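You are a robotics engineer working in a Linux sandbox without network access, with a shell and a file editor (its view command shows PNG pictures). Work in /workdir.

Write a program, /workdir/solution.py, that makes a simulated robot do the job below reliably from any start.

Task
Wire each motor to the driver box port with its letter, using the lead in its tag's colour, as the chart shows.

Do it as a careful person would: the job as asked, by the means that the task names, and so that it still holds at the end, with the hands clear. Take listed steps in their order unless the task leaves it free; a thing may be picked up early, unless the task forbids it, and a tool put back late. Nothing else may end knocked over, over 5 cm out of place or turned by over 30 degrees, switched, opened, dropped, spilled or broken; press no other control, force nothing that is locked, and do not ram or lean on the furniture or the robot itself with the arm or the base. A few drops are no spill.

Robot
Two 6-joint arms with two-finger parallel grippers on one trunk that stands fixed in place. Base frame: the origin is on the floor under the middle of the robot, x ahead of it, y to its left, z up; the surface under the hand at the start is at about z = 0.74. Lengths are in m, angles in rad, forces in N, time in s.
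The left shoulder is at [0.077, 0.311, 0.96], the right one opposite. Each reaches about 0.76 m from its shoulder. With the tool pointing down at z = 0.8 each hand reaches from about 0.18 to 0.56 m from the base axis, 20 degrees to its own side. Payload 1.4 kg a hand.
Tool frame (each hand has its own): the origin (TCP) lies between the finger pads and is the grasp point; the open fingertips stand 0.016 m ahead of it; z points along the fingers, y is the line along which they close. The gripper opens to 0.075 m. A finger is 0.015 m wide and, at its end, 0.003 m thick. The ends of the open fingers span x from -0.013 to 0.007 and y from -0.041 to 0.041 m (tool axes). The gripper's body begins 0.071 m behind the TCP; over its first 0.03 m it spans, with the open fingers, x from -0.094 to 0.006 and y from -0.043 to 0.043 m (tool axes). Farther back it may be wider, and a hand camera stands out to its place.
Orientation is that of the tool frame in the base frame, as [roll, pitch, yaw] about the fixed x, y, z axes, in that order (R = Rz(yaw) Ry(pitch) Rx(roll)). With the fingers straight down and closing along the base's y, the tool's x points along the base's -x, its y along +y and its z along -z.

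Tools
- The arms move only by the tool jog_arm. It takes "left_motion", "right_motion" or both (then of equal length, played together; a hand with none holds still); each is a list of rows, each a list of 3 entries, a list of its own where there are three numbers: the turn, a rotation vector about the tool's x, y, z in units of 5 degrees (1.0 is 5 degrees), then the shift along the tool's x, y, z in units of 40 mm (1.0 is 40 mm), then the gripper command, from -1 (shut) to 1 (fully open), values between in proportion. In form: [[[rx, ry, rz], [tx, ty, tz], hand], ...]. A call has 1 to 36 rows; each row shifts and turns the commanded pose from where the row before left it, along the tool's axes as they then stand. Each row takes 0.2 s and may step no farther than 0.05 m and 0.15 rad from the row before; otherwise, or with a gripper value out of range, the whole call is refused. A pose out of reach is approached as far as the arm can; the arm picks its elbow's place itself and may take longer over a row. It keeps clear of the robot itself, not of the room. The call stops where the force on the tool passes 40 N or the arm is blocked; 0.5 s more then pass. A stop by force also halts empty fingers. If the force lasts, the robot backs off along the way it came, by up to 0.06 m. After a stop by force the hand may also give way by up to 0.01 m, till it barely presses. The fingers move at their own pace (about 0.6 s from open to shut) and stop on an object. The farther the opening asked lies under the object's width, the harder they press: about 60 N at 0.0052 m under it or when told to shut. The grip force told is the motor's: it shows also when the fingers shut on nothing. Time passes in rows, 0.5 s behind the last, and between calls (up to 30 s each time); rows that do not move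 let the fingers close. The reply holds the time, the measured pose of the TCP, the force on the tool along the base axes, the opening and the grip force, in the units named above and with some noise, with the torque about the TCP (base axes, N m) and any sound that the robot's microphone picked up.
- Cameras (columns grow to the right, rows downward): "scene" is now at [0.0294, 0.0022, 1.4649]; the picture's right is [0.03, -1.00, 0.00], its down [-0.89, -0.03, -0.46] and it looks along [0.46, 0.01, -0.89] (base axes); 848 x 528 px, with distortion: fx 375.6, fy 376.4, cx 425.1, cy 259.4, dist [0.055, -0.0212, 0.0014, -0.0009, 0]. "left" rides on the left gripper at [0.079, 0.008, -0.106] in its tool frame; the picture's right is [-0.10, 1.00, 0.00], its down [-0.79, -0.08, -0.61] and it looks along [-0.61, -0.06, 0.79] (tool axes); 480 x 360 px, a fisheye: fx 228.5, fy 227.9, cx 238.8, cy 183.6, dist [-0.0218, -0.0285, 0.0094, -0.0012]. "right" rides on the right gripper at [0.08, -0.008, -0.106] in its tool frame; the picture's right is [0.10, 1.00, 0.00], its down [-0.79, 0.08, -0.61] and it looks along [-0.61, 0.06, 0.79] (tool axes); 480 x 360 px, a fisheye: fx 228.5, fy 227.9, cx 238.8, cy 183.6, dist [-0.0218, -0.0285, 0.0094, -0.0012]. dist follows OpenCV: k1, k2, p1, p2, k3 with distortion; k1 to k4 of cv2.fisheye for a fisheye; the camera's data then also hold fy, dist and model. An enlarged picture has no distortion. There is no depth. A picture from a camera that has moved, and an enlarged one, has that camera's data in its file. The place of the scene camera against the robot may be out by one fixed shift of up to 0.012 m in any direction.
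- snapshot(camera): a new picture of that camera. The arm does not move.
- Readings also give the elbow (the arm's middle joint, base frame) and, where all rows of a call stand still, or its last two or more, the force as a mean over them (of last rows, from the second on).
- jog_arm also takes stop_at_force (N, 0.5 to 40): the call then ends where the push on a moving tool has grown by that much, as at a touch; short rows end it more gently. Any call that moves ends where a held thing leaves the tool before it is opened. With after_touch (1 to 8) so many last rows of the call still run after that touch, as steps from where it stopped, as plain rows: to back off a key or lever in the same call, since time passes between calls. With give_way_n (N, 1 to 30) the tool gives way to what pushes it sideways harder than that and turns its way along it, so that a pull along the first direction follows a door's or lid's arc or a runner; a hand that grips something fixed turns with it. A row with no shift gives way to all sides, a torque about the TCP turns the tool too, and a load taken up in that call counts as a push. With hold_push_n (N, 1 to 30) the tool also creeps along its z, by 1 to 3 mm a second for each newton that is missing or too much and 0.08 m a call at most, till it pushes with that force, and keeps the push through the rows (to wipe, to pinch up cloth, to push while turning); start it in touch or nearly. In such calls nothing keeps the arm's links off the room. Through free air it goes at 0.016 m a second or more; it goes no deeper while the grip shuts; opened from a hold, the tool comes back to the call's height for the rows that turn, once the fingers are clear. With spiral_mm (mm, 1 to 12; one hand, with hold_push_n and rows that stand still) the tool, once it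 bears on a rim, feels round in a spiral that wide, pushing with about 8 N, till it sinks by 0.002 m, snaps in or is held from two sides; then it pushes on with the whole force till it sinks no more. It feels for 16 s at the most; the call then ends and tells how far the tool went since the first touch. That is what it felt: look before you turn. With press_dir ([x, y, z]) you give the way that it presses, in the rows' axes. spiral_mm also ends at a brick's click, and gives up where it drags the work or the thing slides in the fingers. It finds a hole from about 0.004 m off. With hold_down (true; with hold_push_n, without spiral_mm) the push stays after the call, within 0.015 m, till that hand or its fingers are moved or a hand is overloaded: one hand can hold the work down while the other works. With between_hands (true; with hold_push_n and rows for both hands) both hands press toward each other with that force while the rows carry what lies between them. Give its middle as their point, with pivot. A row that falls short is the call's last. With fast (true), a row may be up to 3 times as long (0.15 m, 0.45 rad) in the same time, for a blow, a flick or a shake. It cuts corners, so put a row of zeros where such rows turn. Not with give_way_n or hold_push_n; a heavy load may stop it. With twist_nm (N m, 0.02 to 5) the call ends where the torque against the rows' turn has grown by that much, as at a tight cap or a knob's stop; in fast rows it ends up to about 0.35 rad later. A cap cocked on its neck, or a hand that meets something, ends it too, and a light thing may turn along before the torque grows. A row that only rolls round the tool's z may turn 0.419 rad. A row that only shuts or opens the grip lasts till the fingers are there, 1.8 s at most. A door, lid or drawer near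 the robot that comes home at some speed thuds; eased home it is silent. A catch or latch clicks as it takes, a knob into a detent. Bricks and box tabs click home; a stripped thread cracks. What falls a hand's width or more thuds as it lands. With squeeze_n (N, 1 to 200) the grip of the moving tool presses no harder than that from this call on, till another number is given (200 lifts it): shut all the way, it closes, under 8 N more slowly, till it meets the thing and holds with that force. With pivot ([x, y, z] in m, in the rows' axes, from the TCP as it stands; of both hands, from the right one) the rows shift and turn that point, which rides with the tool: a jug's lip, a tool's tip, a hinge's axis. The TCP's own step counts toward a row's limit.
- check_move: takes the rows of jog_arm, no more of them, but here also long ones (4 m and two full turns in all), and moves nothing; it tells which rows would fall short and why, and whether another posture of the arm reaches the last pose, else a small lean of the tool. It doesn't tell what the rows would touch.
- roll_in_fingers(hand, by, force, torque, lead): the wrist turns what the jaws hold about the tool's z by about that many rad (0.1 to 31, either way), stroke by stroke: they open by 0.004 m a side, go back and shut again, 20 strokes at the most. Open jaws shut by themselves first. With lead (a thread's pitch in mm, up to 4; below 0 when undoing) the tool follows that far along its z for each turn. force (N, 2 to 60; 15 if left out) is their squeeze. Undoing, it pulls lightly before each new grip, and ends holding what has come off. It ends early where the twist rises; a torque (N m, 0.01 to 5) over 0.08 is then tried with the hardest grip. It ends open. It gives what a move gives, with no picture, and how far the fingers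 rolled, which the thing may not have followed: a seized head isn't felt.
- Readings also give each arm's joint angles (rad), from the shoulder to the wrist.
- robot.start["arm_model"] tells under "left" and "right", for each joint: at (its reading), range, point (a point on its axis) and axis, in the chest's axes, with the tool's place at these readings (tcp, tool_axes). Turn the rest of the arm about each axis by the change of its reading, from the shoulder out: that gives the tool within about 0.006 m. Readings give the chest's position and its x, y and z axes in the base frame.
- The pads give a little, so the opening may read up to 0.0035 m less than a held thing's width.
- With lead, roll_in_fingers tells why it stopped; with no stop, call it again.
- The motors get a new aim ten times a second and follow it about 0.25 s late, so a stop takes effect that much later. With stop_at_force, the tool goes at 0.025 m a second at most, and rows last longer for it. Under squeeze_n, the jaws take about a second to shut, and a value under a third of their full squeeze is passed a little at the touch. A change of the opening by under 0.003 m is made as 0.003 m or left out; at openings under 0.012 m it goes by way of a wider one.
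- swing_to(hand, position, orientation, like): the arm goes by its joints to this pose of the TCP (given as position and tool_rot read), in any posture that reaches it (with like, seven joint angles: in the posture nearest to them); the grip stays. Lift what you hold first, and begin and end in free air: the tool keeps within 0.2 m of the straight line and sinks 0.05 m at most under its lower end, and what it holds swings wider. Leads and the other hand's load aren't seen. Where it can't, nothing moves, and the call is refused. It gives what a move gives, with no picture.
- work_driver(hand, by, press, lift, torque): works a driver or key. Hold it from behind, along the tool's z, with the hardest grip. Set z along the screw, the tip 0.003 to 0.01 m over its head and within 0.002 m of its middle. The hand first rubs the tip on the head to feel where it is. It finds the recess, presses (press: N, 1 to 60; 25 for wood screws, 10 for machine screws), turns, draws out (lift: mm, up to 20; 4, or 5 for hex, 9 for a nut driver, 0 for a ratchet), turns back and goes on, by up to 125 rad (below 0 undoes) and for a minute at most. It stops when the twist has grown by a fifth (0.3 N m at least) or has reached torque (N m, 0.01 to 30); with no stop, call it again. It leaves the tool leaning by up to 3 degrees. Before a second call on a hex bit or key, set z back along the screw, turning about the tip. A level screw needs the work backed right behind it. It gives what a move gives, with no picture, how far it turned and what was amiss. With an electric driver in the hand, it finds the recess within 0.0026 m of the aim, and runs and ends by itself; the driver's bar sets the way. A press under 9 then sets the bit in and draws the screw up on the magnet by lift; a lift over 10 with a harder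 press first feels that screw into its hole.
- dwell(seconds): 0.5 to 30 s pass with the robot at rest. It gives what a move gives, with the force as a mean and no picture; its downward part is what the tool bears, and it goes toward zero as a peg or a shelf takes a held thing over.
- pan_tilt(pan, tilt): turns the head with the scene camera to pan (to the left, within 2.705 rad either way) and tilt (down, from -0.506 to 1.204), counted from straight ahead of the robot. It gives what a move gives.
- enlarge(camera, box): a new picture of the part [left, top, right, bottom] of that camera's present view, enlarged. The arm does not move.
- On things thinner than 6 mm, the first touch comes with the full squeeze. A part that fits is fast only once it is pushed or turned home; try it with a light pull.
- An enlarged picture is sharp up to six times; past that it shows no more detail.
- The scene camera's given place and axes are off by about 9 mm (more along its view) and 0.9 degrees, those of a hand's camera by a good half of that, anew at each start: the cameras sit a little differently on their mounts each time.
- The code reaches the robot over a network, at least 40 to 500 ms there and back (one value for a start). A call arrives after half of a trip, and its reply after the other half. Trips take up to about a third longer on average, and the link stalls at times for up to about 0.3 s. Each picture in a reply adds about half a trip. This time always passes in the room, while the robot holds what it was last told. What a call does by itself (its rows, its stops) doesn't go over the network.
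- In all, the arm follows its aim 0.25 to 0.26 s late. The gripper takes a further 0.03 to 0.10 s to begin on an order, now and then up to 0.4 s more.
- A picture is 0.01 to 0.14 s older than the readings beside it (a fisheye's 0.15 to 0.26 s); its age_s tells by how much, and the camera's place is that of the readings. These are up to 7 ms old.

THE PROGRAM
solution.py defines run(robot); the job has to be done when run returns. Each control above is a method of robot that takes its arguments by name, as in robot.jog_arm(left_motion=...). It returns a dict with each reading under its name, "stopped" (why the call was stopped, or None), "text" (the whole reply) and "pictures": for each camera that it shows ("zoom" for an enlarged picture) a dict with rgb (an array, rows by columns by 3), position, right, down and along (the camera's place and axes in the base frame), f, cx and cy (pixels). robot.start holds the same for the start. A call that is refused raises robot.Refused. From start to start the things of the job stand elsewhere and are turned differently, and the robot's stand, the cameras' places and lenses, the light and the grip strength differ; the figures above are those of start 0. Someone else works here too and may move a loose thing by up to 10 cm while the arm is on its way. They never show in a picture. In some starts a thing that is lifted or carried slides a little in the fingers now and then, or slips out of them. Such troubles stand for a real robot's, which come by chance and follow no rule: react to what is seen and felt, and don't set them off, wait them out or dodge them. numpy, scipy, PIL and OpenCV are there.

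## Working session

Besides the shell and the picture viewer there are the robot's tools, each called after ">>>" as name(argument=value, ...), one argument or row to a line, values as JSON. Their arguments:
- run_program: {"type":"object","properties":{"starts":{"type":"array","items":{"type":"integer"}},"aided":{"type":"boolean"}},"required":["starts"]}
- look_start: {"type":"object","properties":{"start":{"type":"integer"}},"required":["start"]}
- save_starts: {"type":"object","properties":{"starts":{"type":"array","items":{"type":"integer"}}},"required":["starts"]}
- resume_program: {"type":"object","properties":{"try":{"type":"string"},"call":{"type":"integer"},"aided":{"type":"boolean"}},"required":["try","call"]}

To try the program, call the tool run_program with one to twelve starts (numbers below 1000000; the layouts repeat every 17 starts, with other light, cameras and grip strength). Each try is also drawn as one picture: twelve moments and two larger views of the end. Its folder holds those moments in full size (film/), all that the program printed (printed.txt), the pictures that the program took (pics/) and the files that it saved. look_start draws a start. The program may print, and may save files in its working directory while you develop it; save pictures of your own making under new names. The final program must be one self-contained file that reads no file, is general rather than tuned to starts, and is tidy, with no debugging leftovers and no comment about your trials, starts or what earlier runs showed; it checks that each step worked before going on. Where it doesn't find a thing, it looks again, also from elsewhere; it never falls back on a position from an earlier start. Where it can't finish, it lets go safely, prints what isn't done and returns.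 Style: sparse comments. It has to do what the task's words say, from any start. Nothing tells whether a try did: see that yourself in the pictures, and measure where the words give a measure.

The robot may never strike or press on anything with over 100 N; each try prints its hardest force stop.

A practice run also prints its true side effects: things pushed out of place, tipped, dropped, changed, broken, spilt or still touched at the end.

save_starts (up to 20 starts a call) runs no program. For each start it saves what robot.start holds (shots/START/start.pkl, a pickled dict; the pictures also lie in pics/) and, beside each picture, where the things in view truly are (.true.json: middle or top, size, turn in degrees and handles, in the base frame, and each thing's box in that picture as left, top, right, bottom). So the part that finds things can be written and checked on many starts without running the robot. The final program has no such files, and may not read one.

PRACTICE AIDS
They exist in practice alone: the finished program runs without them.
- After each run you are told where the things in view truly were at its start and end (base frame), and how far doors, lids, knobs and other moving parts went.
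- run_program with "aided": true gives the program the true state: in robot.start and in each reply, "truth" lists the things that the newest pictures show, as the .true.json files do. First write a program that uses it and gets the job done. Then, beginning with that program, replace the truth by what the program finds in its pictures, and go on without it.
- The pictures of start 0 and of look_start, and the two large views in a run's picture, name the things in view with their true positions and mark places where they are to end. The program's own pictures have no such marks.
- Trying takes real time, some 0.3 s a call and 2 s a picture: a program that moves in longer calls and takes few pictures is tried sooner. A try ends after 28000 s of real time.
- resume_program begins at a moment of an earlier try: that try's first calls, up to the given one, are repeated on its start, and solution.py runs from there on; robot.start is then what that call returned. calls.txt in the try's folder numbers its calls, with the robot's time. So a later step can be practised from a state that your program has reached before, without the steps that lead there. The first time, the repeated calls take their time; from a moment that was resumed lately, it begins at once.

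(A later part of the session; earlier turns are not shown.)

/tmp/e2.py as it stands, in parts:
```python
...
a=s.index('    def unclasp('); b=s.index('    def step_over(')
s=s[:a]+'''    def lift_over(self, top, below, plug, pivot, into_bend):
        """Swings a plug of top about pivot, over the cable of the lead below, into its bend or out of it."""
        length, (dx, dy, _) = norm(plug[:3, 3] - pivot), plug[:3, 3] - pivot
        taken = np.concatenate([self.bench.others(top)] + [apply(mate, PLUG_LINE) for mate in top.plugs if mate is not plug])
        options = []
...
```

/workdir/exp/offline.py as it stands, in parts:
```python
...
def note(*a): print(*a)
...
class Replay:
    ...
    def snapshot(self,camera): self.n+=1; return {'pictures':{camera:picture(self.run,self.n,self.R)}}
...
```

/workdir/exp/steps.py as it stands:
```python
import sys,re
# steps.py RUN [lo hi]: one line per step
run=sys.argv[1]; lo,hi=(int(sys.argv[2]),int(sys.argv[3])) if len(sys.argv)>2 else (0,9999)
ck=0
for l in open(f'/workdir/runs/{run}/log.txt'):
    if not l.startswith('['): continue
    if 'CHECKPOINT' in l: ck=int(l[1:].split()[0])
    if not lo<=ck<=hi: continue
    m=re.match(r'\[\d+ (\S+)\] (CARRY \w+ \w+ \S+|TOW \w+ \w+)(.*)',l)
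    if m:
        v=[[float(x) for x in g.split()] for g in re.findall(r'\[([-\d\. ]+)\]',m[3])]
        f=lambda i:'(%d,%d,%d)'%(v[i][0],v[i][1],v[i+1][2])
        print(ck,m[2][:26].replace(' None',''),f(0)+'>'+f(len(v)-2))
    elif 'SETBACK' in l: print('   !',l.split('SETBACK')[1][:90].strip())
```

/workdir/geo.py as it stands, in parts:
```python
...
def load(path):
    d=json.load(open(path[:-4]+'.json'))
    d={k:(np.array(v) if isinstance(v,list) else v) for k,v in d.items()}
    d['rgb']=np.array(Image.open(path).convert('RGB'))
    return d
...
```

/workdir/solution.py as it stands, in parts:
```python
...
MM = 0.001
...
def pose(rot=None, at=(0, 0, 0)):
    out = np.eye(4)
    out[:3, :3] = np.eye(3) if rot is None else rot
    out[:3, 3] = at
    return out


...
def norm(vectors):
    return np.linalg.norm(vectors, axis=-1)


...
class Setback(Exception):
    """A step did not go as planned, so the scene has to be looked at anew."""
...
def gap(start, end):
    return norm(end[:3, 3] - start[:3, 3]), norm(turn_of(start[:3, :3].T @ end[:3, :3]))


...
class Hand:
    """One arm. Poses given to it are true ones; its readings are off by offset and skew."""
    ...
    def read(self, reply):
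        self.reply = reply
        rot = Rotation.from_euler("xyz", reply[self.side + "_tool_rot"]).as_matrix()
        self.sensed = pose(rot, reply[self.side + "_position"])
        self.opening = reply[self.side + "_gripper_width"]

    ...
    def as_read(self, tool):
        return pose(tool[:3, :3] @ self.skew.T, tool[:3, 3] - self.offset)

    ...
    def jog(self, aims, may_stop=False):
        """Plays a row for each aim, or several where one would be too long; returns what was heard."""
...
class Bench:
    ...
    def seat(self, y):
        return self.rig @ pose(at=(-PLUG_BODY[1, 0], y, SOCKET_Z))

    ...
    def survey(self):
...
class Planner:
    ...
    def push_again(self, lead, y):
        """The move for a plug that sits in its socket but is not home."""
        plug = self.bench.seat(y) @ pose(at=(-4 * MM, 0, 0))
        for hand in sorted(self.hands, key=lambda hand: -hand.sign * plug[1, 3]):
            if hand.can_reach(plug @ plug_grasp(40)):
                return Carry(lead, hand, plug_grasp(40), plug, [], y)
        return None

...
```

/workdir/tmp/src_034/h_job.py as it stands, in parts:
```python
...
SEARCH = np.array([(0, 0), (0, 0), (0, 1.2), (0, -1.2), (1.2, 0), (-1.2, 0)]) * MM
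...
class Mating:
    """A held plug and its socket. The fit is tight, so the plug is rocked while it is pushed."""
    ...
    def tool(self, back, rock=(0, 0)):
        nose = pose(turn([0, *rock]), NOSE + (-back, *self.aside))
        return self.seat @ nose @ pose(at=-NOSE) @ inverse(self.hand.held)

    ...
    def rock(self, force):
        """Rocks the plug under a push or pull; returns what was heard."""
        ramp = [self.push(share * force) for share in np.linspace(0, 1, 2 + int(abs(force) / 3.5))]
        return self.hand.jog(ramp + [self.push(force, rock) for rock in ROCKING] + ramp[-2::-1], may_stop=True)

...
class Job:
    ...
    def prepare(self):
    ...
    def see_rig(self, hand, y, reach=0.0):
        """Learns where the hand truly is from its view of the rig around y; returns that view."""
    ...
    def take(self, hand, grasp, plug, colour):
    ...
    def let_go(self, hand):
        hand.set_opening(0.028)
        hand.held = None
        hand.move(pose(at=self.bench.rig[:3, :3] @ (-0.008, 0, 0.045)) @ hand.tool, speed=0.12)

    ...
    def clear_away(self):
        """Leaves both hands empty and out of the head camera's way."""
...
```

```bash
cd /workdir
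python3 - <<'E'
from PIL import Image
import glob
ims=[]
for s in (5116,424,421,17008):
    fs=sorted(glob.glob(f'/workdir/runs/035_start{s}/pics/*_zoom.png'))[-2:]
    for f in fs: ims.append(Image.open(f).convert('RGB'))
print([i.size for i in ims])
W=Image.new('RGB',(848*2,527*2))
for k,i in enumerate([ims[1],ims[3],ims[4],ims[6]]):
    W.paste(i,((k%2)*848,(k//2)*527))
W.save('/workdir/tmp/a.png')
E
awk '{print}' runs/035_start5116/calls.txt | tail -60 | head -5
```

```text
[(848, 527), (848, 527), (848, 527), (848, 527), (848, 527), (848, 527), (848, 527), (848, 527)]
403 431.9 s enlarge
404 432.8 s jog_arm
405 432.9 s enlarge
406 433.7 s jog_arm
407 433.8 s enlarge
```

View /workdir/tmp/a.png

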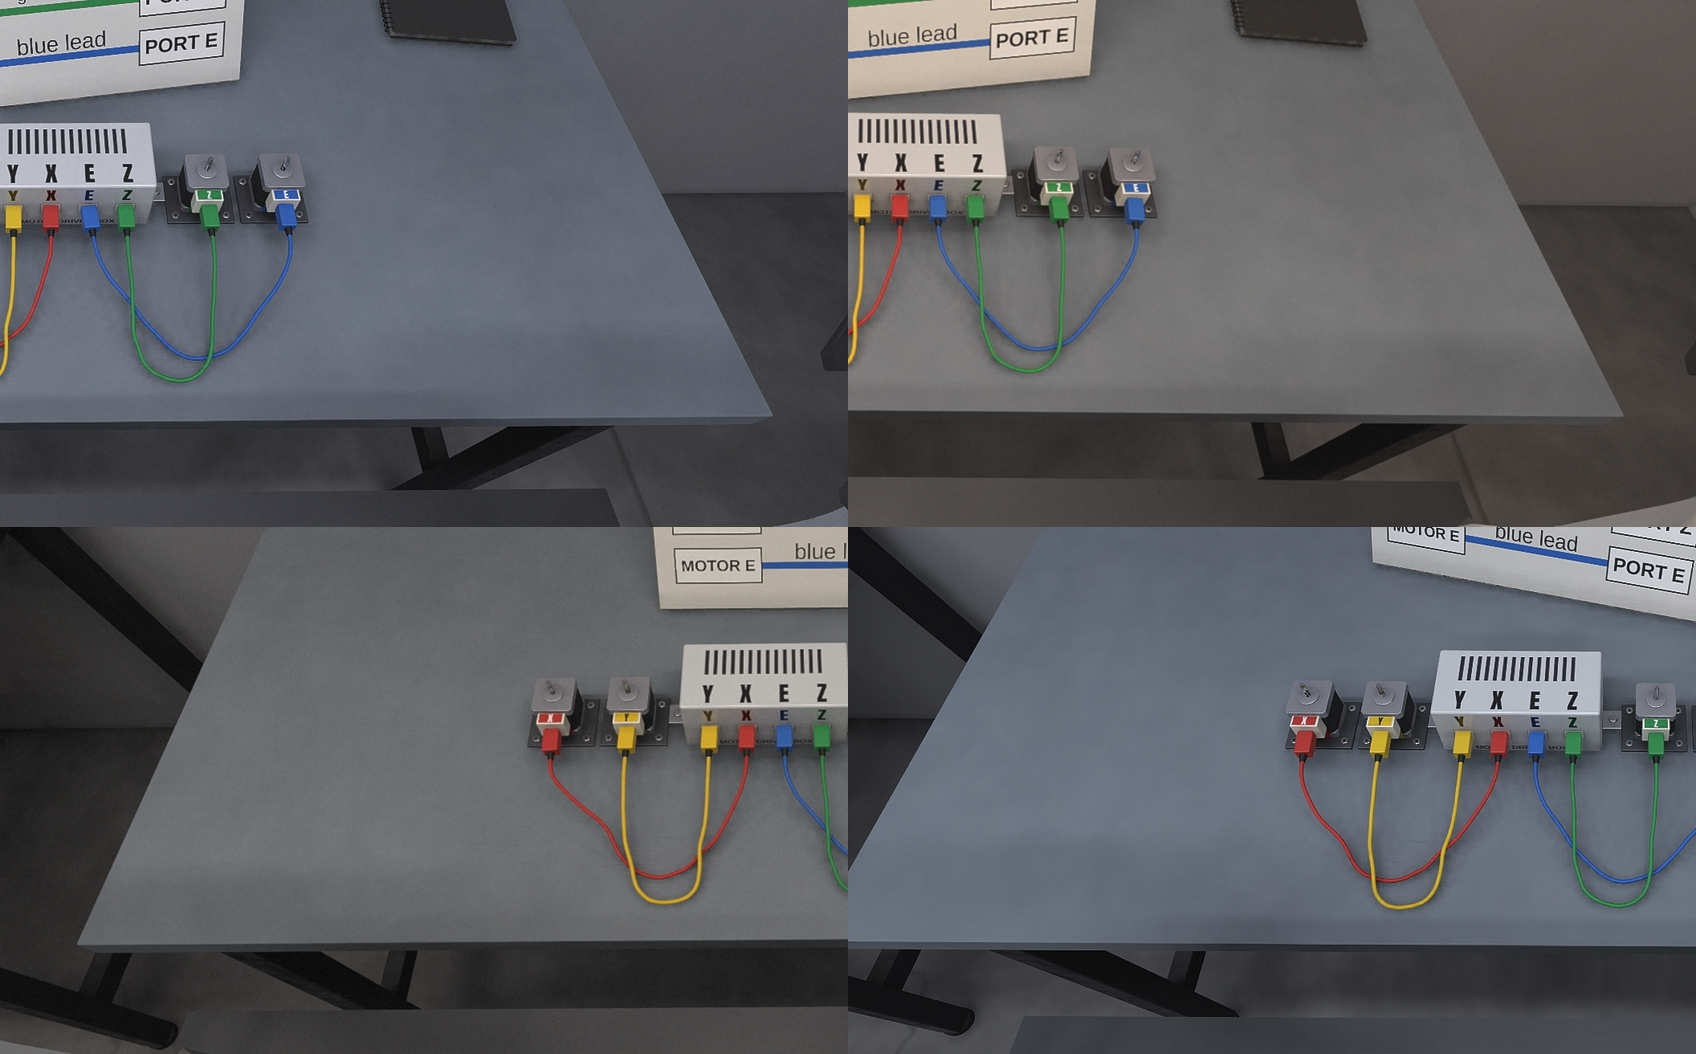

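```bash
cd /workdir && cat exp/dbg.py && cat build.sh && tail -3 runs/035_start5116/calls.txt runs/035_start424/calls.txt runs/035_start421/calls.txt runs/035_start17008/calls.txt && grep -n "#D" src/*.py | cut -c1-190
```

```text
import pickle, os, time, copy
np.set_printoptions(precision=1,suppress=True,linewidth=200)
LOG=open('log.txt','w')
REC=None; FILM=False; STRICT=False; LIMIT=0
def note(*a): print('[%d %.0fs]'%((REC.n,REC.t) if REC else (0,0)),*a,file=LOG,flush=True)
def show(T): return '%s %s'%(T[:3,3]*1000,np.degrees(Rotation.from_matrix(T[:3,:3]).as_euler('xyz')))
class Recorder:
    def __init__(self,robot,n=0):
        global REC
        self.robot,self.n,self.start,self.Refused=robot,n,robot.start,robot.Refused; self.f=open('replies.pkl','wb'); REC=self; self.job=None; self.truth=[]; self.colour=''; self.t=0
    def __getattr__(self,name):
        fn=getattr(self.robot,name)
        def call(**kw):
            self.n+=1
            r=fn(**kw)
            if name=='check_move':
                if 'fall short' in r['text']: note('check',r['text'][:160])
                return r
            self.t=r.get('time_s',self.t); self.truth=r.get('truth') or []
            aims={h.side:(h.aim.copy(),h.tool) for h in self.job.hands} if self.job else None
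            pickle.dump((self.n,name,kw,dict({k:v for k,v in r.items() if k not in('pictures',)},cams={k:{a:b for a,b in p.items() if a!='rgb'} for k,p in (r.get('pictures') or {}).items()}),aims),self.f); self.f.flush()
            for k,p in (r.get('pictures') or {}).items():
                os.makedirs('p',exist_ok=True); cv2.imwrite('p/%04d_%s.jpg'%(self.n,kw.get('camera',k)),p['rgb'][...,::-1],[1,92])
            extra=[l for l in r['text'].split('\n') if l.split(':')[0] not in KNOWN and 'joints allow' not in l]
            if extra and name!='enlarge' and name!='snapshot': note('   SAYS',extra)
            return r
        return call
KNOWN={'stops so far','time_s','chest position','chest axes','head pan, tilt','truth'}|{s+'_'+k for s in('left','right') for k in ('position','tool_rot','contact_force','mean force','ft_torque','gripper_width','grip_force','joint angles','elbow')}
def freeze(o,memo):
    if isinstance(o,cKDTree): return o
    if isinstance(o,Recorder): return ('__robot__',)
    if type(o).__module__==Hand.__module__ and not isinstance(o,Exception):
        if id(o) in memo: return ('__ref__',id(o))
        memo.add(id(o))
        d={k:v for k,v in vars(o).items()}
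        if isinstance(o,View): d.update(rgb=np.zeros((2,2,3),'f4'),layers={},blocked=np.zeros((2,2),'f4'))
        if 'reply' in d: d['reply']={k:v for k,v in d['reply'].items() if k!='pictures'}
        return ('__obj__',type(o).__name__,{k:freeze(v,memo) for k,v in d.items()},id(o))
    if isinstance(o,dict): return {k:freeze(v,memo) for k,v in o.items()}
    if isinstance(o,list): return [freeze(v,memo) for v in o]
    return o
def thaw(o,robot,memo):
    if isinstance(o,tuple) and o and isinstance(o[0],str):
        if o[0]=='__robot__': return robot
        if o[0]=='__ref__': return memo[o[1]]
        if o[0]=='__obj__':
            x=memo[o[3]]=object.__new__(globals()[o[1]]); x.__dict__.update({k:thaw(v,robot,memo) for k,v in o[2].items()}); return x
    if isinstance(o,dict): return {k:thaw(v,robot,memo) for k,v in o.items()}
    if isinstance(o,list): return [thaw(v,robot,memo) for v in o]
    return o
def checkpoint(job,tag=''):
    os.makedirs('ck',exist_ok=True); pickle.dump(freeze(job,set()),open('ck/%d.pkl'%REC.n,'wb')); note('CHECKPOINT',REC.n,tag)
def restore(robot,run,n):
    rec=Recorder(robot,n); rec.job=thaw(pickle.load(open('/workdir/runs/%s/ck/%d.pkl'%(run,n),'rb')),rec,{}); return rec.job
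def eul(T): return np.degrees(Rotation.from_matrix(T[:3,:3]).as_euler('xyz'))
def true(hand):
    ps=[x for x in REC.truth if x['name']==REC.colour+' plug']
    if not ps: return ''
    p=min(ps,key=lambda x:norm(np.array(x['centre'])-hand.sensed[:3,3])); return 'TRUE %s %s %s'%(np.array(p['centre'])*1000,p.get('yaw'),p.get('tilt'))
#!/bin/bash
# build.sh [python statements or extra files]: debug build of src + exp/dbg.py into solution.py
cd /workdir
python3 - "$@" <<'PY'
import sys,glob,os
parts=[open(f).read().strip('\n') if os.path.exists(f) else f for f in sorted(glob.glob('src/*.py'))+['exp/dbg.py']+sys.argv[1:]]
open('solution.py','w').write('\n\n\n'.join(parts)+'\n')
PY
python3 -m py_compile solution.pytail: option used in invalid context -- 3
```

>>> save_starts(
  starts=[5116,424,421,17008],
)

```text
shots/5116: start.pkl, pics/000_scene.true.json, pics/000_right.true.json, pics/000_left.true.json
shots/424: start.pkl, pics/000_scene.true.json, pics/000_right.true.json, pics/000_left.true.json
shots/421: start.pkl, pics/000_scene.true.json, pics/000_right.true.json, pics/000_left.true.json
shots/17008: start.pkl, pics/000_scene.true.json, pics/000_right.true.json, pics/000_left.true.json
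```

```bash
cd /workdir && for s in 5116 424 421 17008; do tail -n 2 runs/035_start$s/calls.txt; done; grep -c "#D" src/*.py; grep -n "#D" src/h_job.py | cut -c1-220
cat > exp/relatch.py <<'E'
import pickle
TARGET={'5116':('blue','port'),'424':('blue','motor'),'421':('red','motor'),'17008':('red','motor')}
class Spy:
    def __init__(self,robot,start):
        self.robot,self.start,self.Refused=robot,start,robot.Refused; self.tag=''; self.colour=''
    def __getattr__(self,name):
        fn=getattr(self.robot,name)
        def call(**kw):
            r=fn(**kw)
            if r.get('heard'): print(self.tag,'HEARD',r['heard'])
            self.truth=r.get('truth') or getattr(self,'truth',[])
            return r
        return call
    def tell(self,what,at):
        self.snapshot(camera='scene')
        ps=[x for x in self.truth if x['name']==self.colour+' plug']
        for side in ('left','right'):
            self.snapshot(camera=side); ps+=[x for x in self.truth if x['name']==self.colour+' plug']
        if ps:
            p=min(ps,key=lambda x:norm(np.array(x['centre'])-at)); print(what,np.round(np.array(p['centre'])*1000,2),p.get('yaw'),p.get('tilt'))
def run(robot):
    start=pickle.load(open(f'/workdir/shots/{START}/start.pkl','rb'))
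    spy=Spy(robot,start); job=Job(spy)
    now=robot.dwell(seconds=0.5)
    for hand in job.hands:
        hand.read(now); hand.aim=hand.rest; hand.order=0.028
    job.prepare(); job.bench.survey()
    colour,end=TARGET[START]; spy.colour=colour
    lead=[l for l in job.bench.leads if l.colour==colour][0]; y=getattr(lead,end)
    at=job.bench.seat(y)[:3,3]
    print('seated',[(l.colour,len(l.seated),len(l.stuck)) for l in job.bench.leads])
    spy.tell('before',at)
    _,hand,grasp,plug,way,socket=job.planner.push_again(lead,y)
    spy.tag='take'; job.take(hand,grasp,plug,colour); spy.tell('gripped',at)
    mating=Mating(hand,job.bench.seat(y),SEARCH[0]); job.see_rig(hand,y,0.025)
    hand.jog([pose(at=hand.lag) @ hand.as_read(mating.tool(b*MM)) for b in (3,3)])
    for force in (-3,-6,11,15,19):
        spy.tag=f'rock {force}'; mating.rock(force); spy.tell(spy.tag,at)
    hand.jog([pose(at=hand.lag) @ hand.sensed], may_stop=True)
    spy.tag='let go'; job.let_go(hand); job.clear_away(); spy.tell('after',at)
E
(cat tmp/final_034.py; echo; echo "START='5116'"; cat exp/relatch.py) > solution.py; python3 -m py_compile solution.py
```

```text
461 490.3 s enlarge
462 490.4 s enlarge
503 527.5 s enlarge
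504 527.5 s enlarge
398 406.1 s enlarge
399 406.1 s enlarge
367 500.4 s enlarge
368 500.8 s enlarge
src/0_head.py:0
src/a_geom.py:0
src/b_edges.py:0
src/c_models.py:0
src/d_leads.py:0
src/d_scene.py:0
src/e_hand.py:0
src/f_bench.py:4
src/g_plan.py:0
src/h_job.py:24
37:        note('  pulled', self.miss() * 1000)  #D
43:        note('  touched', self.miss() * 1000, true(self.hand))  #D
48:            note('  pushed', self.miss() * 1000, force, self.hand.strayed and 'stop' or None, true(self.hand), snapped)  #D
103:            note(' wide rig %.2f %d' % (fit.share, fit.support))  #D
109:        note(' rig %.2f %d' % (fit.share, fit.support), 'moved at socket', (apply(inverse(rig) @ fit.frame, (0, y, SOCKET_Z)) - (0, y, SOCKET_Z)) * 1000)  #D
114:        note('  offset', hand.offset * 1000, np.degrees(turn_of(hand.skew)))  #D
124:            note('  held fit poor %.2f %d' % (fit.share, fit.support))  #D
129:        note('  held', show(plug_grasp(40) @ inverse(hand.tool) @ fit.frame), '%.2f %d' % (fit.share, fit.support), hand.opening)  #D
144:        note(' seen', show(inverse(plug) @ fit.frame), '%.2f %.2f' % (fit.share, fit.agreement))  #D
154:            note(' plug %.2f %.2f' % (fit.share, fit.agreement), eul(fit.frame), 'miss', miss * 1000)  #D
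173:        note('  place', show(inverse(self.bench.seat(y)) @ hand.tool @ hand.held), true(hand))  #D
186:            note('  near', mating.miss() * 1000, show(inverse(mating.seat) @ hand.tool @ hand.held), true(hand))  #D
214:        note('CARRY', lead.colour, hand.side, socket, *(show(inverse(self.bench.rig) @ stop) for stop in [plug] + way))  #D
215:        REC.colour = lead.colour  #D
232:        note('TOW', lead.colour, hand.side, *(show(inverse(self.bench.rig) @ stop) for stop in [grip] + way[::3] + way[-1:]))  #D
244:        note(' cable', (cable - tip) * 1000)  #D
250:        note(' gripped', hand.opening, show(inverse(grip) @ hand.tool))  #D
306:            checkpoint(self)  #D
307:            if LIMIT and REC.t > LIMIT: return  #D
317:                note('SETBACK', setback, '' if isinstance(setback, Setback) else __import__('traceback').format_exc())  #D
319:                if STRICT: return  #D
324:    robot = Recorder(robot)  #D
326:    robot.job = job  #D
331:        note('SETBACK', setback, __import__('traceback').format_exc())  #D
```

>>> resume_program(
  try="runs/035_start5116",
  call=462,
  aided=true,
)

```text
start 5116: the program ran to its end; ended at 547 s after 59 calls; force stops 0; side effects: none; picture: runs/037_start5116/film.png
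truly, at the start (base frame, m): red lead middle [0.499, -0.329, 0.744]; red plug middle [0.607, -0.307, 0.746], turned -116.0 degrees; red plug middle [0.58, -0.361, 0.746], turned -116.0 degrees; yellow lead middle [0.362, 0.322, 0.744]; yellow plug middle [0.464, 0.32, 0.746], turned -108.0 degrees; yellow plug middle [0.448, 0.263, 0.747], turned -110.0 degrees; green lead middle [0.485, -0.4, 0.743]; green plug middle [0.559, -0.472, 0.746], turned -118.0 degrees; green plug middle [0.586, -0.419, 0.746], turned -118.0 degrees; blue lead middle [0.431, 0.287, 0.743]; blue plug middle [0.516, 0.229, 0.746], turned -107.0 degrees; blue plug middle [0.535, 0.286, 0.746], turned -108.0 degrees
truly, at the end (base frame, m): red lead middle [0.365, 0.058, 0.76]; red plug middle [0.446, 0.169, 0.776], turned -89.0 degrees; red plug middle [0.447, -0.031, 0.776], turned -91.0 degrees; yellow lead middle [0.35, 0.049, 0.759]; yellow plug middle [0.447, 0.092, 0.776], turned -90.0 degrees; yellow plug middle [0.447, 0.007, 0.776], turned -90.0 degrees; green lead middle [0.35, -0.149, 0.759]; green plug middle [0.446, -0.192, 0.776], turned -90.0 degrees; green plug middle [0.447, -0.107, 0.776], turned -90.0 degrees; blue lead middle [0.361, -0.17, 0.758]; blue plug middle [0.447, -0.27, 0.776], turned -91.0 degrees; blue plug middle [0.447, -0.069, 0.775], turned -89.0 degrees
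seated [('red', 2, 0), ('yellow', 2, 0), ('green', 2, 0), ('blue', 2, 0)]
before [446. -71. 776.] -84.0 90
gripped [446. -71. 776.] -83.0 90
rock -3 [445. -70. 775.] -89.0 92
rock -6 [443. -70. 775.] -89.0 92
rock 11 [447. -69. 775.] -89.0 93
rock 15 [447. -69. 775.] -89.0 92
rock 19 [447. -69. 775.] -89.0 93
after [447. -69. 775.] -89.0 94
```

```bash
cd /workdir && cp tmp/final_034.py solution.py
cat runs/0{27,28,29,30,31,32,33}_start*/log.txt | grep "SAYS" | sed 's/^.*SAYS//; s/[0-9.-]\+/N/g' | cut -c1-200 | sort | uniq -c | sort -rn | head -20; echo; grep -H "SETBACK" runs/0{28,29,30,31,32,33}_start*/log.txt | sed 's/^.*SETBACK//; s/red\|blue\|green\|yellow/C/; s/left\|right/S/' | cut -c1-140 | sort | uniq -c | sort -rn | head -20
```

```text
    617  ['heard: snap']
      6  ['stopped in row N (left hand): the force on the tool passed its limit at N N (the readings are from after the stop); the commanded pose is now the measured one']
      6  ['heard: pop']
      3  ['heard: pop, pop']
      2  ['stopped in row N (right hand): the force on the tool passed its limit at N N (the readings are from after the stop); the commanded pose is now the measured one']
      1  ['heard: pop, pop, pop, thud']

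     18  the C cable is not where it was seen 
     16  the C plug is not where it was seen 
     13  the C lead is out of sight or reach 
     10  the fingers do not get around the C plug 
      9  the C plug is no longer between the fingers 
      8  the C plug is not in the fingers as it should be
      6  the fingers missed the C cable 
      6  the fingers do not get around the C plug
      3  the C plug did not go into its socket 
      2  the fingers missed the C cable
      2  the C plug is no longer between the fingers
      2  the C plug is held badly 
      1  the S arm did not get there: stopped in row 20 (left hand): the force on the tool passed its limit at 40 N (the readings are from after the
      1  the S arm did not get there: stopped in row 2 (left hand): the force on the tool passed its limit at 40 N (the readings are from after the 
      1  the S arm did not get there: stopped in row 19 (right hand): the force on the tool passed its limit at 40 N (the readings are from after th
      1  the S arm did not get there: stopped in row 1 (left hand): the force on the tool passed its limit at 40 N (the readings are from after the 
      1  the C plug is held badly
      1  the C plug did not go into its socket
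```

```bash
cd /workdir && grep -c "passed its limit\|heard: pop" runs/0{27,28,29,30,31,32,33}_start*/log.txt | grep -v ":0"; echo; grep -H "SETBACK" runs/0{32,33}_start*/log.txt | cut -c1-140
cat > exp/drops.py <<'E'
import random
LIMIT=1500
_jog=Hand.jog
_rng=random.Random()
DROPS=[0]
def _dropping(self,aims,may_stop=False):
    far=gap(self.aim,aims[-1])[0]>0.06
    if self.held is not None and self.order==0 and far and len(aims)>5 and not may_stop and DROPS[0]<3 and _rng.random()<0.22:
        DROPS[0]+=1
        cut=_rng.randrange(2,len(aims)-1)
        _jog(self,aims[:cut])
        note('INJECTED DROP',self.side,self.opening,self.tool[:3,3]*1000)
        self.order=0.034; _jog(self,[self.aim,self.aim]); self.order=0.0; _jog(self,[self.aim])
        self.read(self.robot.dwell(seconds=0.6))
        self.aim,self.lag,self.strayed=self.sensed,np.zeros(3),True
        raise Setback('injected drop')
    return _jog(self,aims,may_stop)
Hand.jog=_dropping
E
./build.sh exp/drops.py && tail -5 solution.py
```

```text
runs/027_start11/log.txt:1
runs/027_start6/log.txt:2
runs/027_start8/log.txt:1
runs/028_start23/log.txt:3
runs/028_start40/log.txt:2
runs/029_start40/log.txt:1
runs/030_start103/log.txt:4
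runs/030_start108/log.txt:3
runs/030_start112/log.txt:1
runs/030_start125/log.txt:2
runs/031_start220/log.txt:1
runs/031_start227/log.txt:1

runs/032_start316/log.txt:[270 364s] SETBACK the fingers do not get around the red plug 
runs/032_start333/log.txt:[195 272s] SETBACK the yellow cable is not where it was seen 
runs/032_start333/log.txt:[202 283s] SETBACK the yellow cable is not where it was seen 
runs/032_start333/log.txt:[209 294s] SETBACK the yellow cable is not where it was seen 
runs/033_start347/log.txt:[340 544s] SETBACK the green plug is held badly 
        self.read(self.robot.dwell(seconds=0.6))
        self.aim,self.lag,self.strayed=self.sensed,np.zeros(3),True
        raise Setback('injected drop')
    return _jog(self,aims,may_stop)
Hand.jog=_dropping
```

```bash
cd /workdir && for r in 030_start103 031_start220 031_start227 030_start112; do echo == $r; grep -B2 -A2 "passed its limit\|heard: pop" runs/$r/log.txt | cut -c1-170 | head -32; done
```

```text
== 030_start103
[25 27s]  plug 0.96 0.78 [-3.   0.2 26.2] miss [ 0.2 -0.7 -0.6]
[28 29s]   held [-1.3  0.3  0.8] [-0.5  0.6  1.7] 0.97 38 0.015
[29 34s]    SAYS ['stopped in row 19 (right hand): the force on the tool passed its limit at 40 N (the readings are from after the stop); the commanded pose is now the me
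[30 35s] SETBACK the right arm did not get there: stopped in row 19 (right hand): the force on the tool passed its limit at 40 N (the readings are from after the stop); t
[38 44s] CHECKPOINT 38 
[38 44s] plug red [-74.1  74.8   6.3] [-0.7  1.2 45.7] 0.96 0.98
--
[212 217s]  seen [ 2.  -4.6  0.2] [-0.6 -0.4 -0.1] 1.00 0.97
[214 219s]  plug 1.00 0.93 [-0.7  0.1 10.4] miss [-1.6 -1.8 13.3]
[215 220s]    SAYS ['stopped in row 1 (left hand): the force on the tool passed its limit at 40 N (the readings are from after the stop); the commanded pose is now the me
[216 221s] SETBACK the left arm did not get there: stopped in row 1 (left hand): the force on the tool passed its limit at 40 N (the readings are from after the stop); th
[220 224s] CHECKPOINT 220 
[220 224s] plug yellow [-103.9  458.3    6.4] [ 0.   0.6 11.1] 0.96 0.98
== 031_start220
[267 347s]  plug 1.00 0.84 [  0.1  -0.6 -29.2] miss [-2.8 -0.7 -0.2]
[272 351s]   held [-3.1  0.   0.6] [ 2.9 -0.7 -0. ] 1.00 28 0.0148
[273 354s]    SAYS ['heard: pop, pop']
[279 362s] CHECKPOINT 279 
[279 362s] plug red [-18.4 -44.    6.4] [-0.3  1.  40.3] 0.91 0.98
== 031_start227
[569 642s]  cable [ 3.8 -1.3  2. ]
[573 648s]  gripped 0.0026 [ 1.9 -7.6  4.2] [ 1.8  0.3 -0.5]
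[574 650s]    SAYS ['heard: pop']
[579 656s] CHECKPOINT 579 
[579 656s] plug red [-54.5 224.6   6.4] [-1.4  0.2 33.8] 1.00 0.98
== 030_start112
[294 486s]  plug 0.96 0.75 [-0.4  1.4 11.9] miss [ 1.4 -0.1 -0.3]
[297 489s]   held [-0.7  0.2  0.4] [ 2.1 -0.   1.5] 1.00 24 0.0148
[298 492s]    SAYS ['heard: pop']
[299 492s]  wide rig 0.79 426
[300 492s]  rig 0.82 64 [0.5 0.1 0.2] moved at socket [ 0.8 -0.6  0.6]
```

>>> run_program(
  starts=[510,511,513,514,515,517,519,522],
  aided=true,
)

```text
start 510: the program ran to its end; ended at 417 s after 376 calls; force stops 0; side effects: none; picture: runs/038_start510/film.png
truly, at the start (base frame, m): red lead middle [0.499, -0.289, 0.743]; red plug middle [0.603, -0.268, 0.746], turned -101.0 degrees; red plug middle [0.591, -0.327, 0.746], turned -101.0 degrees; yellow lead middle [0.294, 0.44, 0.743]; yellow plug middle [0.398, 0.441, 0.746], turned -106.0 degrees; yellow plug middle [0.381, 0.383, 0.746], turned -106.0 degrees; green lead middle [0.346, -0.424, 0.743]; green plug middle [0.449, -0.434, 0.746], turned -79.0 degrees; green plug middle [0.437, -0.376, 0.746], turned -79.0 degrees; blue lead middle [0.473, 0.343, 0.743]; blue plug middle [0.549, 0.272, 0.746], turned -116.0 degrees; blue plug middle [0.576, 0.326, 0.746], turned -116.0 degrees
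truly, at the end (base frame, m): red lead middle [0.361, 0.113, 0.759]; red plug middle [0.446, 0.218, 0.776], turned -86.0 degrees; red plug middle [0.447, 0.019, 0.776], turned -90.0 degrees; yellow lead middle [0.35, 0.097, 0.759]; yellow plug middle [0.447, 0.142, 0.776], turned -90.0 degrees; yellow plug middle [0.447, 0.057, 0.776], turned -90.0 degrees; green lead middle [0.35, -0.1, 0.759]; green plug middle [0.447, -0.142, 0.776], turned -90.0 degrees; green plug middle [0.447, -0.057, 0.776], turned -90.0 degrees; blue lead middle [0.362, -0.12, 0.759]; blue plug middle [0.447, -0.22, 0.776], turned -90.0 degrees; blue plug middle [0.447, -0.019, 0.776], turned -90.0 degrees

start 511: the program ran to its end; ended at 451 s after 427 calls; force stops 0; side effects: none; picture: runs/038_start511/film.png
truly, at the start (base frame, m): red lead middle [0.463, -0.404, 0.743]; red plug middle [0.565, -0.389, 0.746], turned -65.0 degrees; yellow lead middle [0.264, 0.36, 0.742]; yellow plug middle [0.356, 0.408, 0.746], turned -79.0 degrees; yellow plug middle [0.367, 0.349, 0.746], turned -79.0 degrees; green lead middle [0.306, -0.51, 0.743]; green plug middle [0.409, -0.5, 0.746], turned -68.0 degrees; green plug middle [0.386, -0.444, 0.747], turned -68.0 degrees; blue lead middle [0.46, 0.27, 0.743]; blue plug middle [0.564, 0.264, 0.746], turned -76.0 degrees; blue plug middle [0.55, 0.322, 0.746], turned -76.0 degrees
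truly, at the end (base frame, m): red lead middle [0.362, 0.069, 0.758]; red plug middle [0.447, 0.17, 0.776], turned -90.0 degrees; red plug middle [0.447, -0.031, 0.776], turned -90.0 degrees; yellow lead middle [0.35, 0.05, 0.759]; yellow plug middle [0.447, 0.092, 0.776], turned -91.0 degrees; yellow plug middle [0.447, 0.007, 0.776], turned -91.0 degrees; green lead middle [0.35, -0.15, 0.759]; green plug middle [0.447, -0.192, 0.776], turned -90.0 degrees; green plug middle [0.447, -0.107, 0.776], turned -90.0 degrees; blue lead middle [0.362, -0.17, 0.759]; blue plug middle [0.447, -0.27, 0.776], turned -90.0 degrees; blue plug middle [0.447, -0.069, 0.776], turned -90.0 degrees
Trying again: injected drop
Trying again: injected drop
Trying again: injected drop

start 513: the program ran to its end; ended at 490 s after 428 calls; force stops 0; side effects: none; picture: runs/038_start513/film.png
truly, at the start (base frame, m): red lead middle [0.491, -0.382, 0.743]; red plug middle [0.577, -0.437, 0.746], turned -109.0 degrees; yellow lead middle [0.421, 0.331, 0.743]; yellow plug middle [0.517, 0.37, 0.746], turned -85.0 degrees; yellow plug middle [0.522, 0.31, 0.746], turned -85.0 degrees; green lead middle [0.406, -0.524, 0.743]; green plug middle [0.508, -0.537, 0.746], turned -81.0 degrees; green plug middle [0.498, -0.478, 0.746], turned -81.0 degrees; blue lead middle [0.562, 0.197, 0.743]; blue plug middle [0.623, 0.11, 0.746], turned -120.0 degrees; blue plug middle [0.654, 0.161, 0.746], turned -120.0 degrees
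truly, at the end (base frame, m): red lead middle [0.412, 0.016, 0.759]; red plug middle [0.497, 0.12, 0.776], turned -90.0 degrees; red plug middle [0.497, -0.081, 0.776], turned -91.0 degrees; yellow lead middle [0.4, -0.001, 0.759]; yellow plug middle [0.497, 0.042, 0.776], turned -90.0 degrees; yellow plug middle [0.497, -0.043, 0.776], turned -90.0 degrees; green lead middle [0.4, -0.199, 0.759]; green plug middle [0.497, -0.242, 0.776], turned -91.0 degrees; green plug middle [0.497, -0.157, 0.776], turned -91.0 degrees; blue lead middle [0.413, -0.215, 0.76]; blue plug middle [0.497, -0.32, 0.776], turned -90.0 degrees; blue plug middle [0.497, -0.12, 0.776], turned -89.0 degrees
Trying again: injected drop
Trying again: injected drop
Trying again: injected drop

start 514: the program ran to its end; ended at 447 s after 415 calls; force stops 0; side effects: none; picture: runs/038_start514/film.png
truly, at the start (base frame, m): red lead middle [0.578, -0.357, 0.743]; red plug middle [0.673, -0.317, 0.746], turned -84.0 degrees; red plug middle [0.68, -0.377, 0.746], turned -84.0 degrees; yellow lead middle [0.272, 0.385, 0.743]; yellow plug middle [0.372, 0.414, 0.746], turned -91.0 degrees; yellow plug middle [0.371, 0.354, 0.746], turned -91.0 degrees; green lead middle [0.404, -0.54, 0.743]; green plug middle [0.507, -0.535, 0.746], turned -70.0 degrees; green plug middle [0.487, -0.478, 0.746], turned -70.0 degrees; blue lead middle [0.43, 0.307, 0.743]; blue plug middle [0.536, 0.304, 0.746], turned -114.0 degrees
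truly, at the end (base frame, m): red lead middle [0.362, 0.069, 0.759]; red plug middle [0.447, 0.17, 0.776], turned -90.0 degrees; red plug middle [0.447, -0.031, 0.776], turned -90.0 degrees; yellow lead middle [0.35, 0.049, 0.759]; yellow plug middle [0.447, 0.092, 0.776], turned -90.0 degrees; yellow plug middle [0.447, 0.007, 0.776], turned -90.0 degrees; green lead middle [0.35, -0.149, 0.759]; green plug middle [0.447, -0.192, 0.776], turned -91.0 degrees; green plug middle [0.447, -0.107, 0.776], turned -90.0 degrees; blue lead middle [0.362, -0.172, 0.757]; blue plug middle [0.447, -0.27, 0.775], turned -90.0 degrees; blue plug middle [0.447, -0.069, 0.776], turned -89.0 degrees
Trying again: injected drop
Trying again: injected drop

start 515: the program ran to its end; ended at 506 s after 453 calls; force stops 0; side effects: none; picture: runs/038_start515/film.png
truly, at the start (base frame, m): red lead middle [0.615, -0.292, 0.743]; red plug middle [0.705, -0.337, 0.746], turned -104.0 degrees; yellow lead middle [0.446, 0.443, 0.743]; yellow plug middle [0.537, 0.492, 0.746], turned -79.0 degrees; yellow plug middle [0.549, 0.433, 0.746], turned -79.0 degrees; green lead middle [0.342, -0.455, 0.743]; green plug middle [0.443, -0.43, 0.746], turned -59.0 degrees; green plug middle [0.412, -0.379, 0.746], turned -59.0 degrees; blue lead middle [0.61, 0.38, 0.743]; blue plug middle [0.681, 0.306, 0.746], turned -121.0 degrees; blue plug middle [0.712, 0.358, 0.746], turned -121.0 degrees
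truly, at the end (base frame, m): red lead middle [0.412, 0.114, 0.759]; red plug middle [0.497, 0.219, 0.776], turned -88.0 degrees; red plug middle [0.497, 0.019, 0.776], turned -90.0 degrees; yellow lead middle [0.4, 0.099, 0.759]; yellow plug middle [0.497, 0.142, 0.776], turned -90.0 degrees; yellow plug middle [0.497, 0.057, 0.776], turned -90.0 degrees; green lead middle [0.4, -0.099, 0.759]; green plug middle [0.497, -0.142, 0.776], turned -90.0 degrees; green plug middle [0.497, -0.057, 0.776], turned -90.0 degrees; blue lead middle [0.412, -0.121, 0.759]; blue plug middle [0.497, -0.22, 0.776], turned -90.0 degrees; blue plug middle [0.497, -0.019, 0.776], turned -90.0 degrees
Trying again: the fingers do not get around the red plug
Trying again: injected drop
Trying again: injected drop
Trying again: injected drop

start 517: the program ran to its end; ended at 1537 s after 1887 calls; force stops 1, the hardest at 40 N; side effects: none; picture: runs/038_start517/film.png
truly, at the start (base frame, m): red lead middle [0.573, -0.321, 0.743]; red plug middle [0.676, -0.314, 0.746], turned -103.0 degrees; red plug middle [0.663, -0.373, 0.746], turned -103.0 degrees; yellow lead middle [0.412, 0.503, 0.743]; yellow plug middle [0.512, 0.474, 0.746], turned -123.0 degrees; yellow plug middle [0.479, 0.424, 0.746], turned -123.0 degrees; green lead middle [0.424, -0.5, 0.743]; green plug middle [0.524, -0.474, 0.746], turned -59.0 degrees; green plug middle [0.493, -0.423, 0.746], turned -59.0 degrees; blue lead middle [0.58, 0.343, 0.743]; blue plug middle [0.677, 0.308, 0.746], turned -93.0 degrees; blue plug middle [0.681, 0.368, 0.746], turned -93.0 degrees
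truly, at the end (base frame, m): red lead middle [0.423, 0.122, 0.761]; red plug middle [0.497, 0.219, 0.776], turned -89.0 degrees; red plug middle [0.495, 0.019, 0.776], turned -90.0 degrees; yellow lead middle [0.366, 0.109, 0.753]; yellow plug middle [0.469, 0.122, 0.746], turned -98.0 degrees; yellow plug middle [0.454, 0.055, 0.751], turned -105.0 degrees; green lead middle [0.4, -0.1, 0.759]; green plug middle [0.497, -0.142, 0.776], turned -90.0 degrees; green plug middle [0.497, -0.057, 0.776], turned -90.0 degrees; blue lead middle [0.412, -0.12, 0.758]; blue plug middle [0.497, -0.22, 0.776], turned -90.0 degrees; blue plug middle [0.497, -0.019, 0.776], turned -90.0 degrees
Trying again: injected drop
Trying again: injected drop
Trying again: injected drop
Trying again: the yellow plug is not in the fingers as it should be
Trying again: the fingers do not get around the yellow plug
Trying again: the fingers do not get around the yellow plug
Trying again: the yellow plug did not go into its socket
Trying again: the yellow plug did not go into its socket
Trying again: the yellow plug did not go into its socket
Trying again: the yellow plug did not go into its socket
Trying again: the yellow plug did not go into its socket
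Trying again: the yellow plug did not go into its socket
Trying again: the fingers do not get around the red plug
Trying again: the fingers do not get around the red plug
Trying again: the yellow plug did not go into its socket
Trying again: the yellow plug did not go into its socket
Not done: motor X is not wired to port X with the red lead.
Not done: motor Y is not wired to port Y with the yellow lead.

start 519: the program ran to its end; ended at 600 s after 440 calls; force stops 0; side effects: none; picture: runs/038_start519/film.png
truly, at the start (base frame, m): red lead middle [0.594, -0.165, 0.743]; red plug middle [0.686, -0.107, 0.746], turned -100.0 degrees; red plug middle [0.676, -0.166, 0.746], turned -100.0 degrees; yellow lead middle [0.316, 0.508, 0.742]; yellow plug middle [0.419, 0.515, 0.746], turned -104.0 degrees; yellow plug middle [0.405, 0.456, 0.746], turned -104.0 degrees; green lead middle [0.397, -0.348, 0.743]; green plug middle [0.5, -0.341, 0.746], turned -70.0 degrees; green plug middle [0.479, -0.285, 0.746], turned -70.0 degrees; blue lead middle [0.411, 0.404, 0.743]; blue plug middle [0.514, 0.403, 0.746], turned -74.0 degrees; blue plug middle [0.497, 0.461, 0.746], turned -74.0 degrees
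truly, at the end (base frame, m): red lead middle [0.415, 0.206, 0.758]; red plug middle [0.496, 0.319, 0.776], turned -86.0 degrees; red plug middle [0.497, 0.119, 0.776], turned -91.0 degrees; yellow lead middle [0.4, 0.198, 0.759]; yellow plug middle [0.497, 0.242, 0.776], turned -90.0 degrees; yellow plug middle [0.496, 0.157, 0.776], turned -90.0 degrees; green lead middle [0.4, 0.0, 0.759]; green plug middle [0.497, -0.042, 0.776], turned -90.0 degrees; green plug middle [0.497, 0.043, 0.776], turned -90.0 degrees; blue lead middle [0.412, -0.02, 0.758]; blue plug middle [0.497, -0.12, 0.776], turned -90.0 degrees; blue plug middle [0.497, 0.081, 0.776], turned -90.0 degrees
Trying again: injected drop
Trying again: injected drop
Trying again: injected drop

start 522: the program ran to its end; ended at 527 s after 407 calls; force stops 0; side effects: none; picture: runs/038_start522/film.png
truly, at the start (base frame, m): red lead middle [0.491, -0.299, 0.743]; red plug middle [0.596, -0.307, 0.746], turned -116.0 degrees; red plug middle [0.57, -0.361, 0.746], turned -116.0 degrees; yellow lead middle [0.277, 0.458, 0.743]; yellow plug middle [0.38, 0.455, 0.746], turned -109.0 degrees; yellow plug middle [0.361, 0.398, 0.746], turned -109.0 degrees; green lead middle [0.32, -0.417, 0.743]; green plug middle [0.399, -0.483, 0.746], turned -113.0 degrees; green plug middle [0.422, -0.428, 0.746], turned -113.0 degrees; blue lead middle [0.581, 0.28, 0.743]; blue plug middle [0.675, 0.236, 0.746], turned -98.0 degrees; wiring chart middle [0.725, -0.048, 0.873], turned -99.0 degrees
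truly, at the end (base frame, m): red lead middle [0.362, 0.115, 0.759]; red plug middle [0.447, 0.22, 0.776], turned -90.0 degrees; red plug middle [0.447, 0.019, 0.776], turned -90.0 degrees; yellow lead middle [0.35, 0.099, 0.759]; yellow plug middle [0.447, 0.142, 0.776], turned -90.0 degrees; yellow plug middle [0.447, 0.057, 0.776], turned -90.0 degrees; green lead middle [0.35, -0.1, 0.758]; green plug middle [0.447, -0.142, 0.776], turned -90.0 degrees; green plug middle [0.447, -0.057, 0.776], turned -90.0 degrees; blue lead middle [0.361, -0.12, 0.758]; blue plug middle [0.447, -0.22, 0.776], turned -90.0 degrees; blue plug middle [0.447, -0.019, 0.776], turned -89.0 degrees
Trying again: injected drop
```

```bash
cd /workdir && python3 exp/steps.py 038_start517 | cut -c1-210 | head -40; grep -n "INJECTED" runs/038_start517/log.txt
```

```text
17 CARRY red right (166,-313,-13)>(-80,66,45)
37 CARRY red right 0.019 (-83,-198,-50)>(-58,19,0)
73 TOW blue left (7,365,-138)>(-152,307,-120)
87 CARRY blue left (10,284,9)>(-80,-56,-45)
   ! injected drop
109 CARRY blue left (-52,94,-49)>(-80,-66,-45)
126 CARRY blue left -0.019 (-70,167,38)>(-58,-19,0)
161 CARRY blue right -0.22 (-50,-84,-11)>(-58,-220,0)
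193 CARRY red left 0.22 (-39,110,22)>(-58,220,0)
229 CARRY yellow left 0.057 (-31,424,-34)>(-58,57,0)
   ! injected drop
251 CARRY yellow left 0.057 (-64,178,-22)>(-58,57,0)
291 CARRY yellow left 0.142000 (-104,261,65)>(-58,142,0)
   ! injected drop
314 CARRY yellow left 0.142000 (-85,225,51)>(-58,142,0)
   ! the yellow plug is not in the fingers as it should be
342 CARRY red left 0.22 (-17,220,0)>(-17,220,0)
371 TOW yellow left (-108,186,-136)>(-197,185,-170)
385 CARRY yellow left (-167,230,82)>(-80,142,0)
402 CARRY yellow left 0.142000 (-78,155,10)>(-58,142,0)
   ! the fingers do not get around the yellow plug
429 CARRY yellow left 0.142000 (-74,155,11)>(-58,142,0)
   ! the fingers do not get around the yellow plug
456 TOW yellow left (-52,58,-174)>(-99,41,159)
470 CARRY yellow left 0.057 (-61,33,-11)>(-58,57,0)
   ! the yellow plug did not go into its socket
620 CARRY yellow left 0.057 (-71,56,0)>(-58,57,0)
   ! the yellow plug did not go into its socket
771 CARRY yellow left 0.057 (-72,55,-1)>(-58,57,0)
   ! the yellow plug did not go into its socket
917 CARRY yellow left 0.057 (-69,56,0)>(-58,57,0)
   ! the yellow plug did not go into its socket
1067 CARRY yellow left 0.057 (-70,53,-1)>(-58,57,0)
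   ! the yellow plug did not go into its socket
1217 CARRY yellow left 0.057 (-72,58,0)>(-58,57,0)
   ! the yellow plug did not go into its socket
1370 CARRY red left 0.22 (-69,169,24)>(-58,220,0)
   ! the fingers do not get around the red plug
1397 CARRY red left 0.22 (-68,168,23)>(-58,220,0)
   ! the fingers do not get around the red plug
68:[98 113s] INJECTED DROP left 0.0149 [415.2  80.6 805.8]
183:[240 258s] INJECTED DROP left 0.0149 [418.6 204.1 805.6]
235:[303 319s] INJECTED DROP left 0.0149 [401.2 210.  803.4]
```

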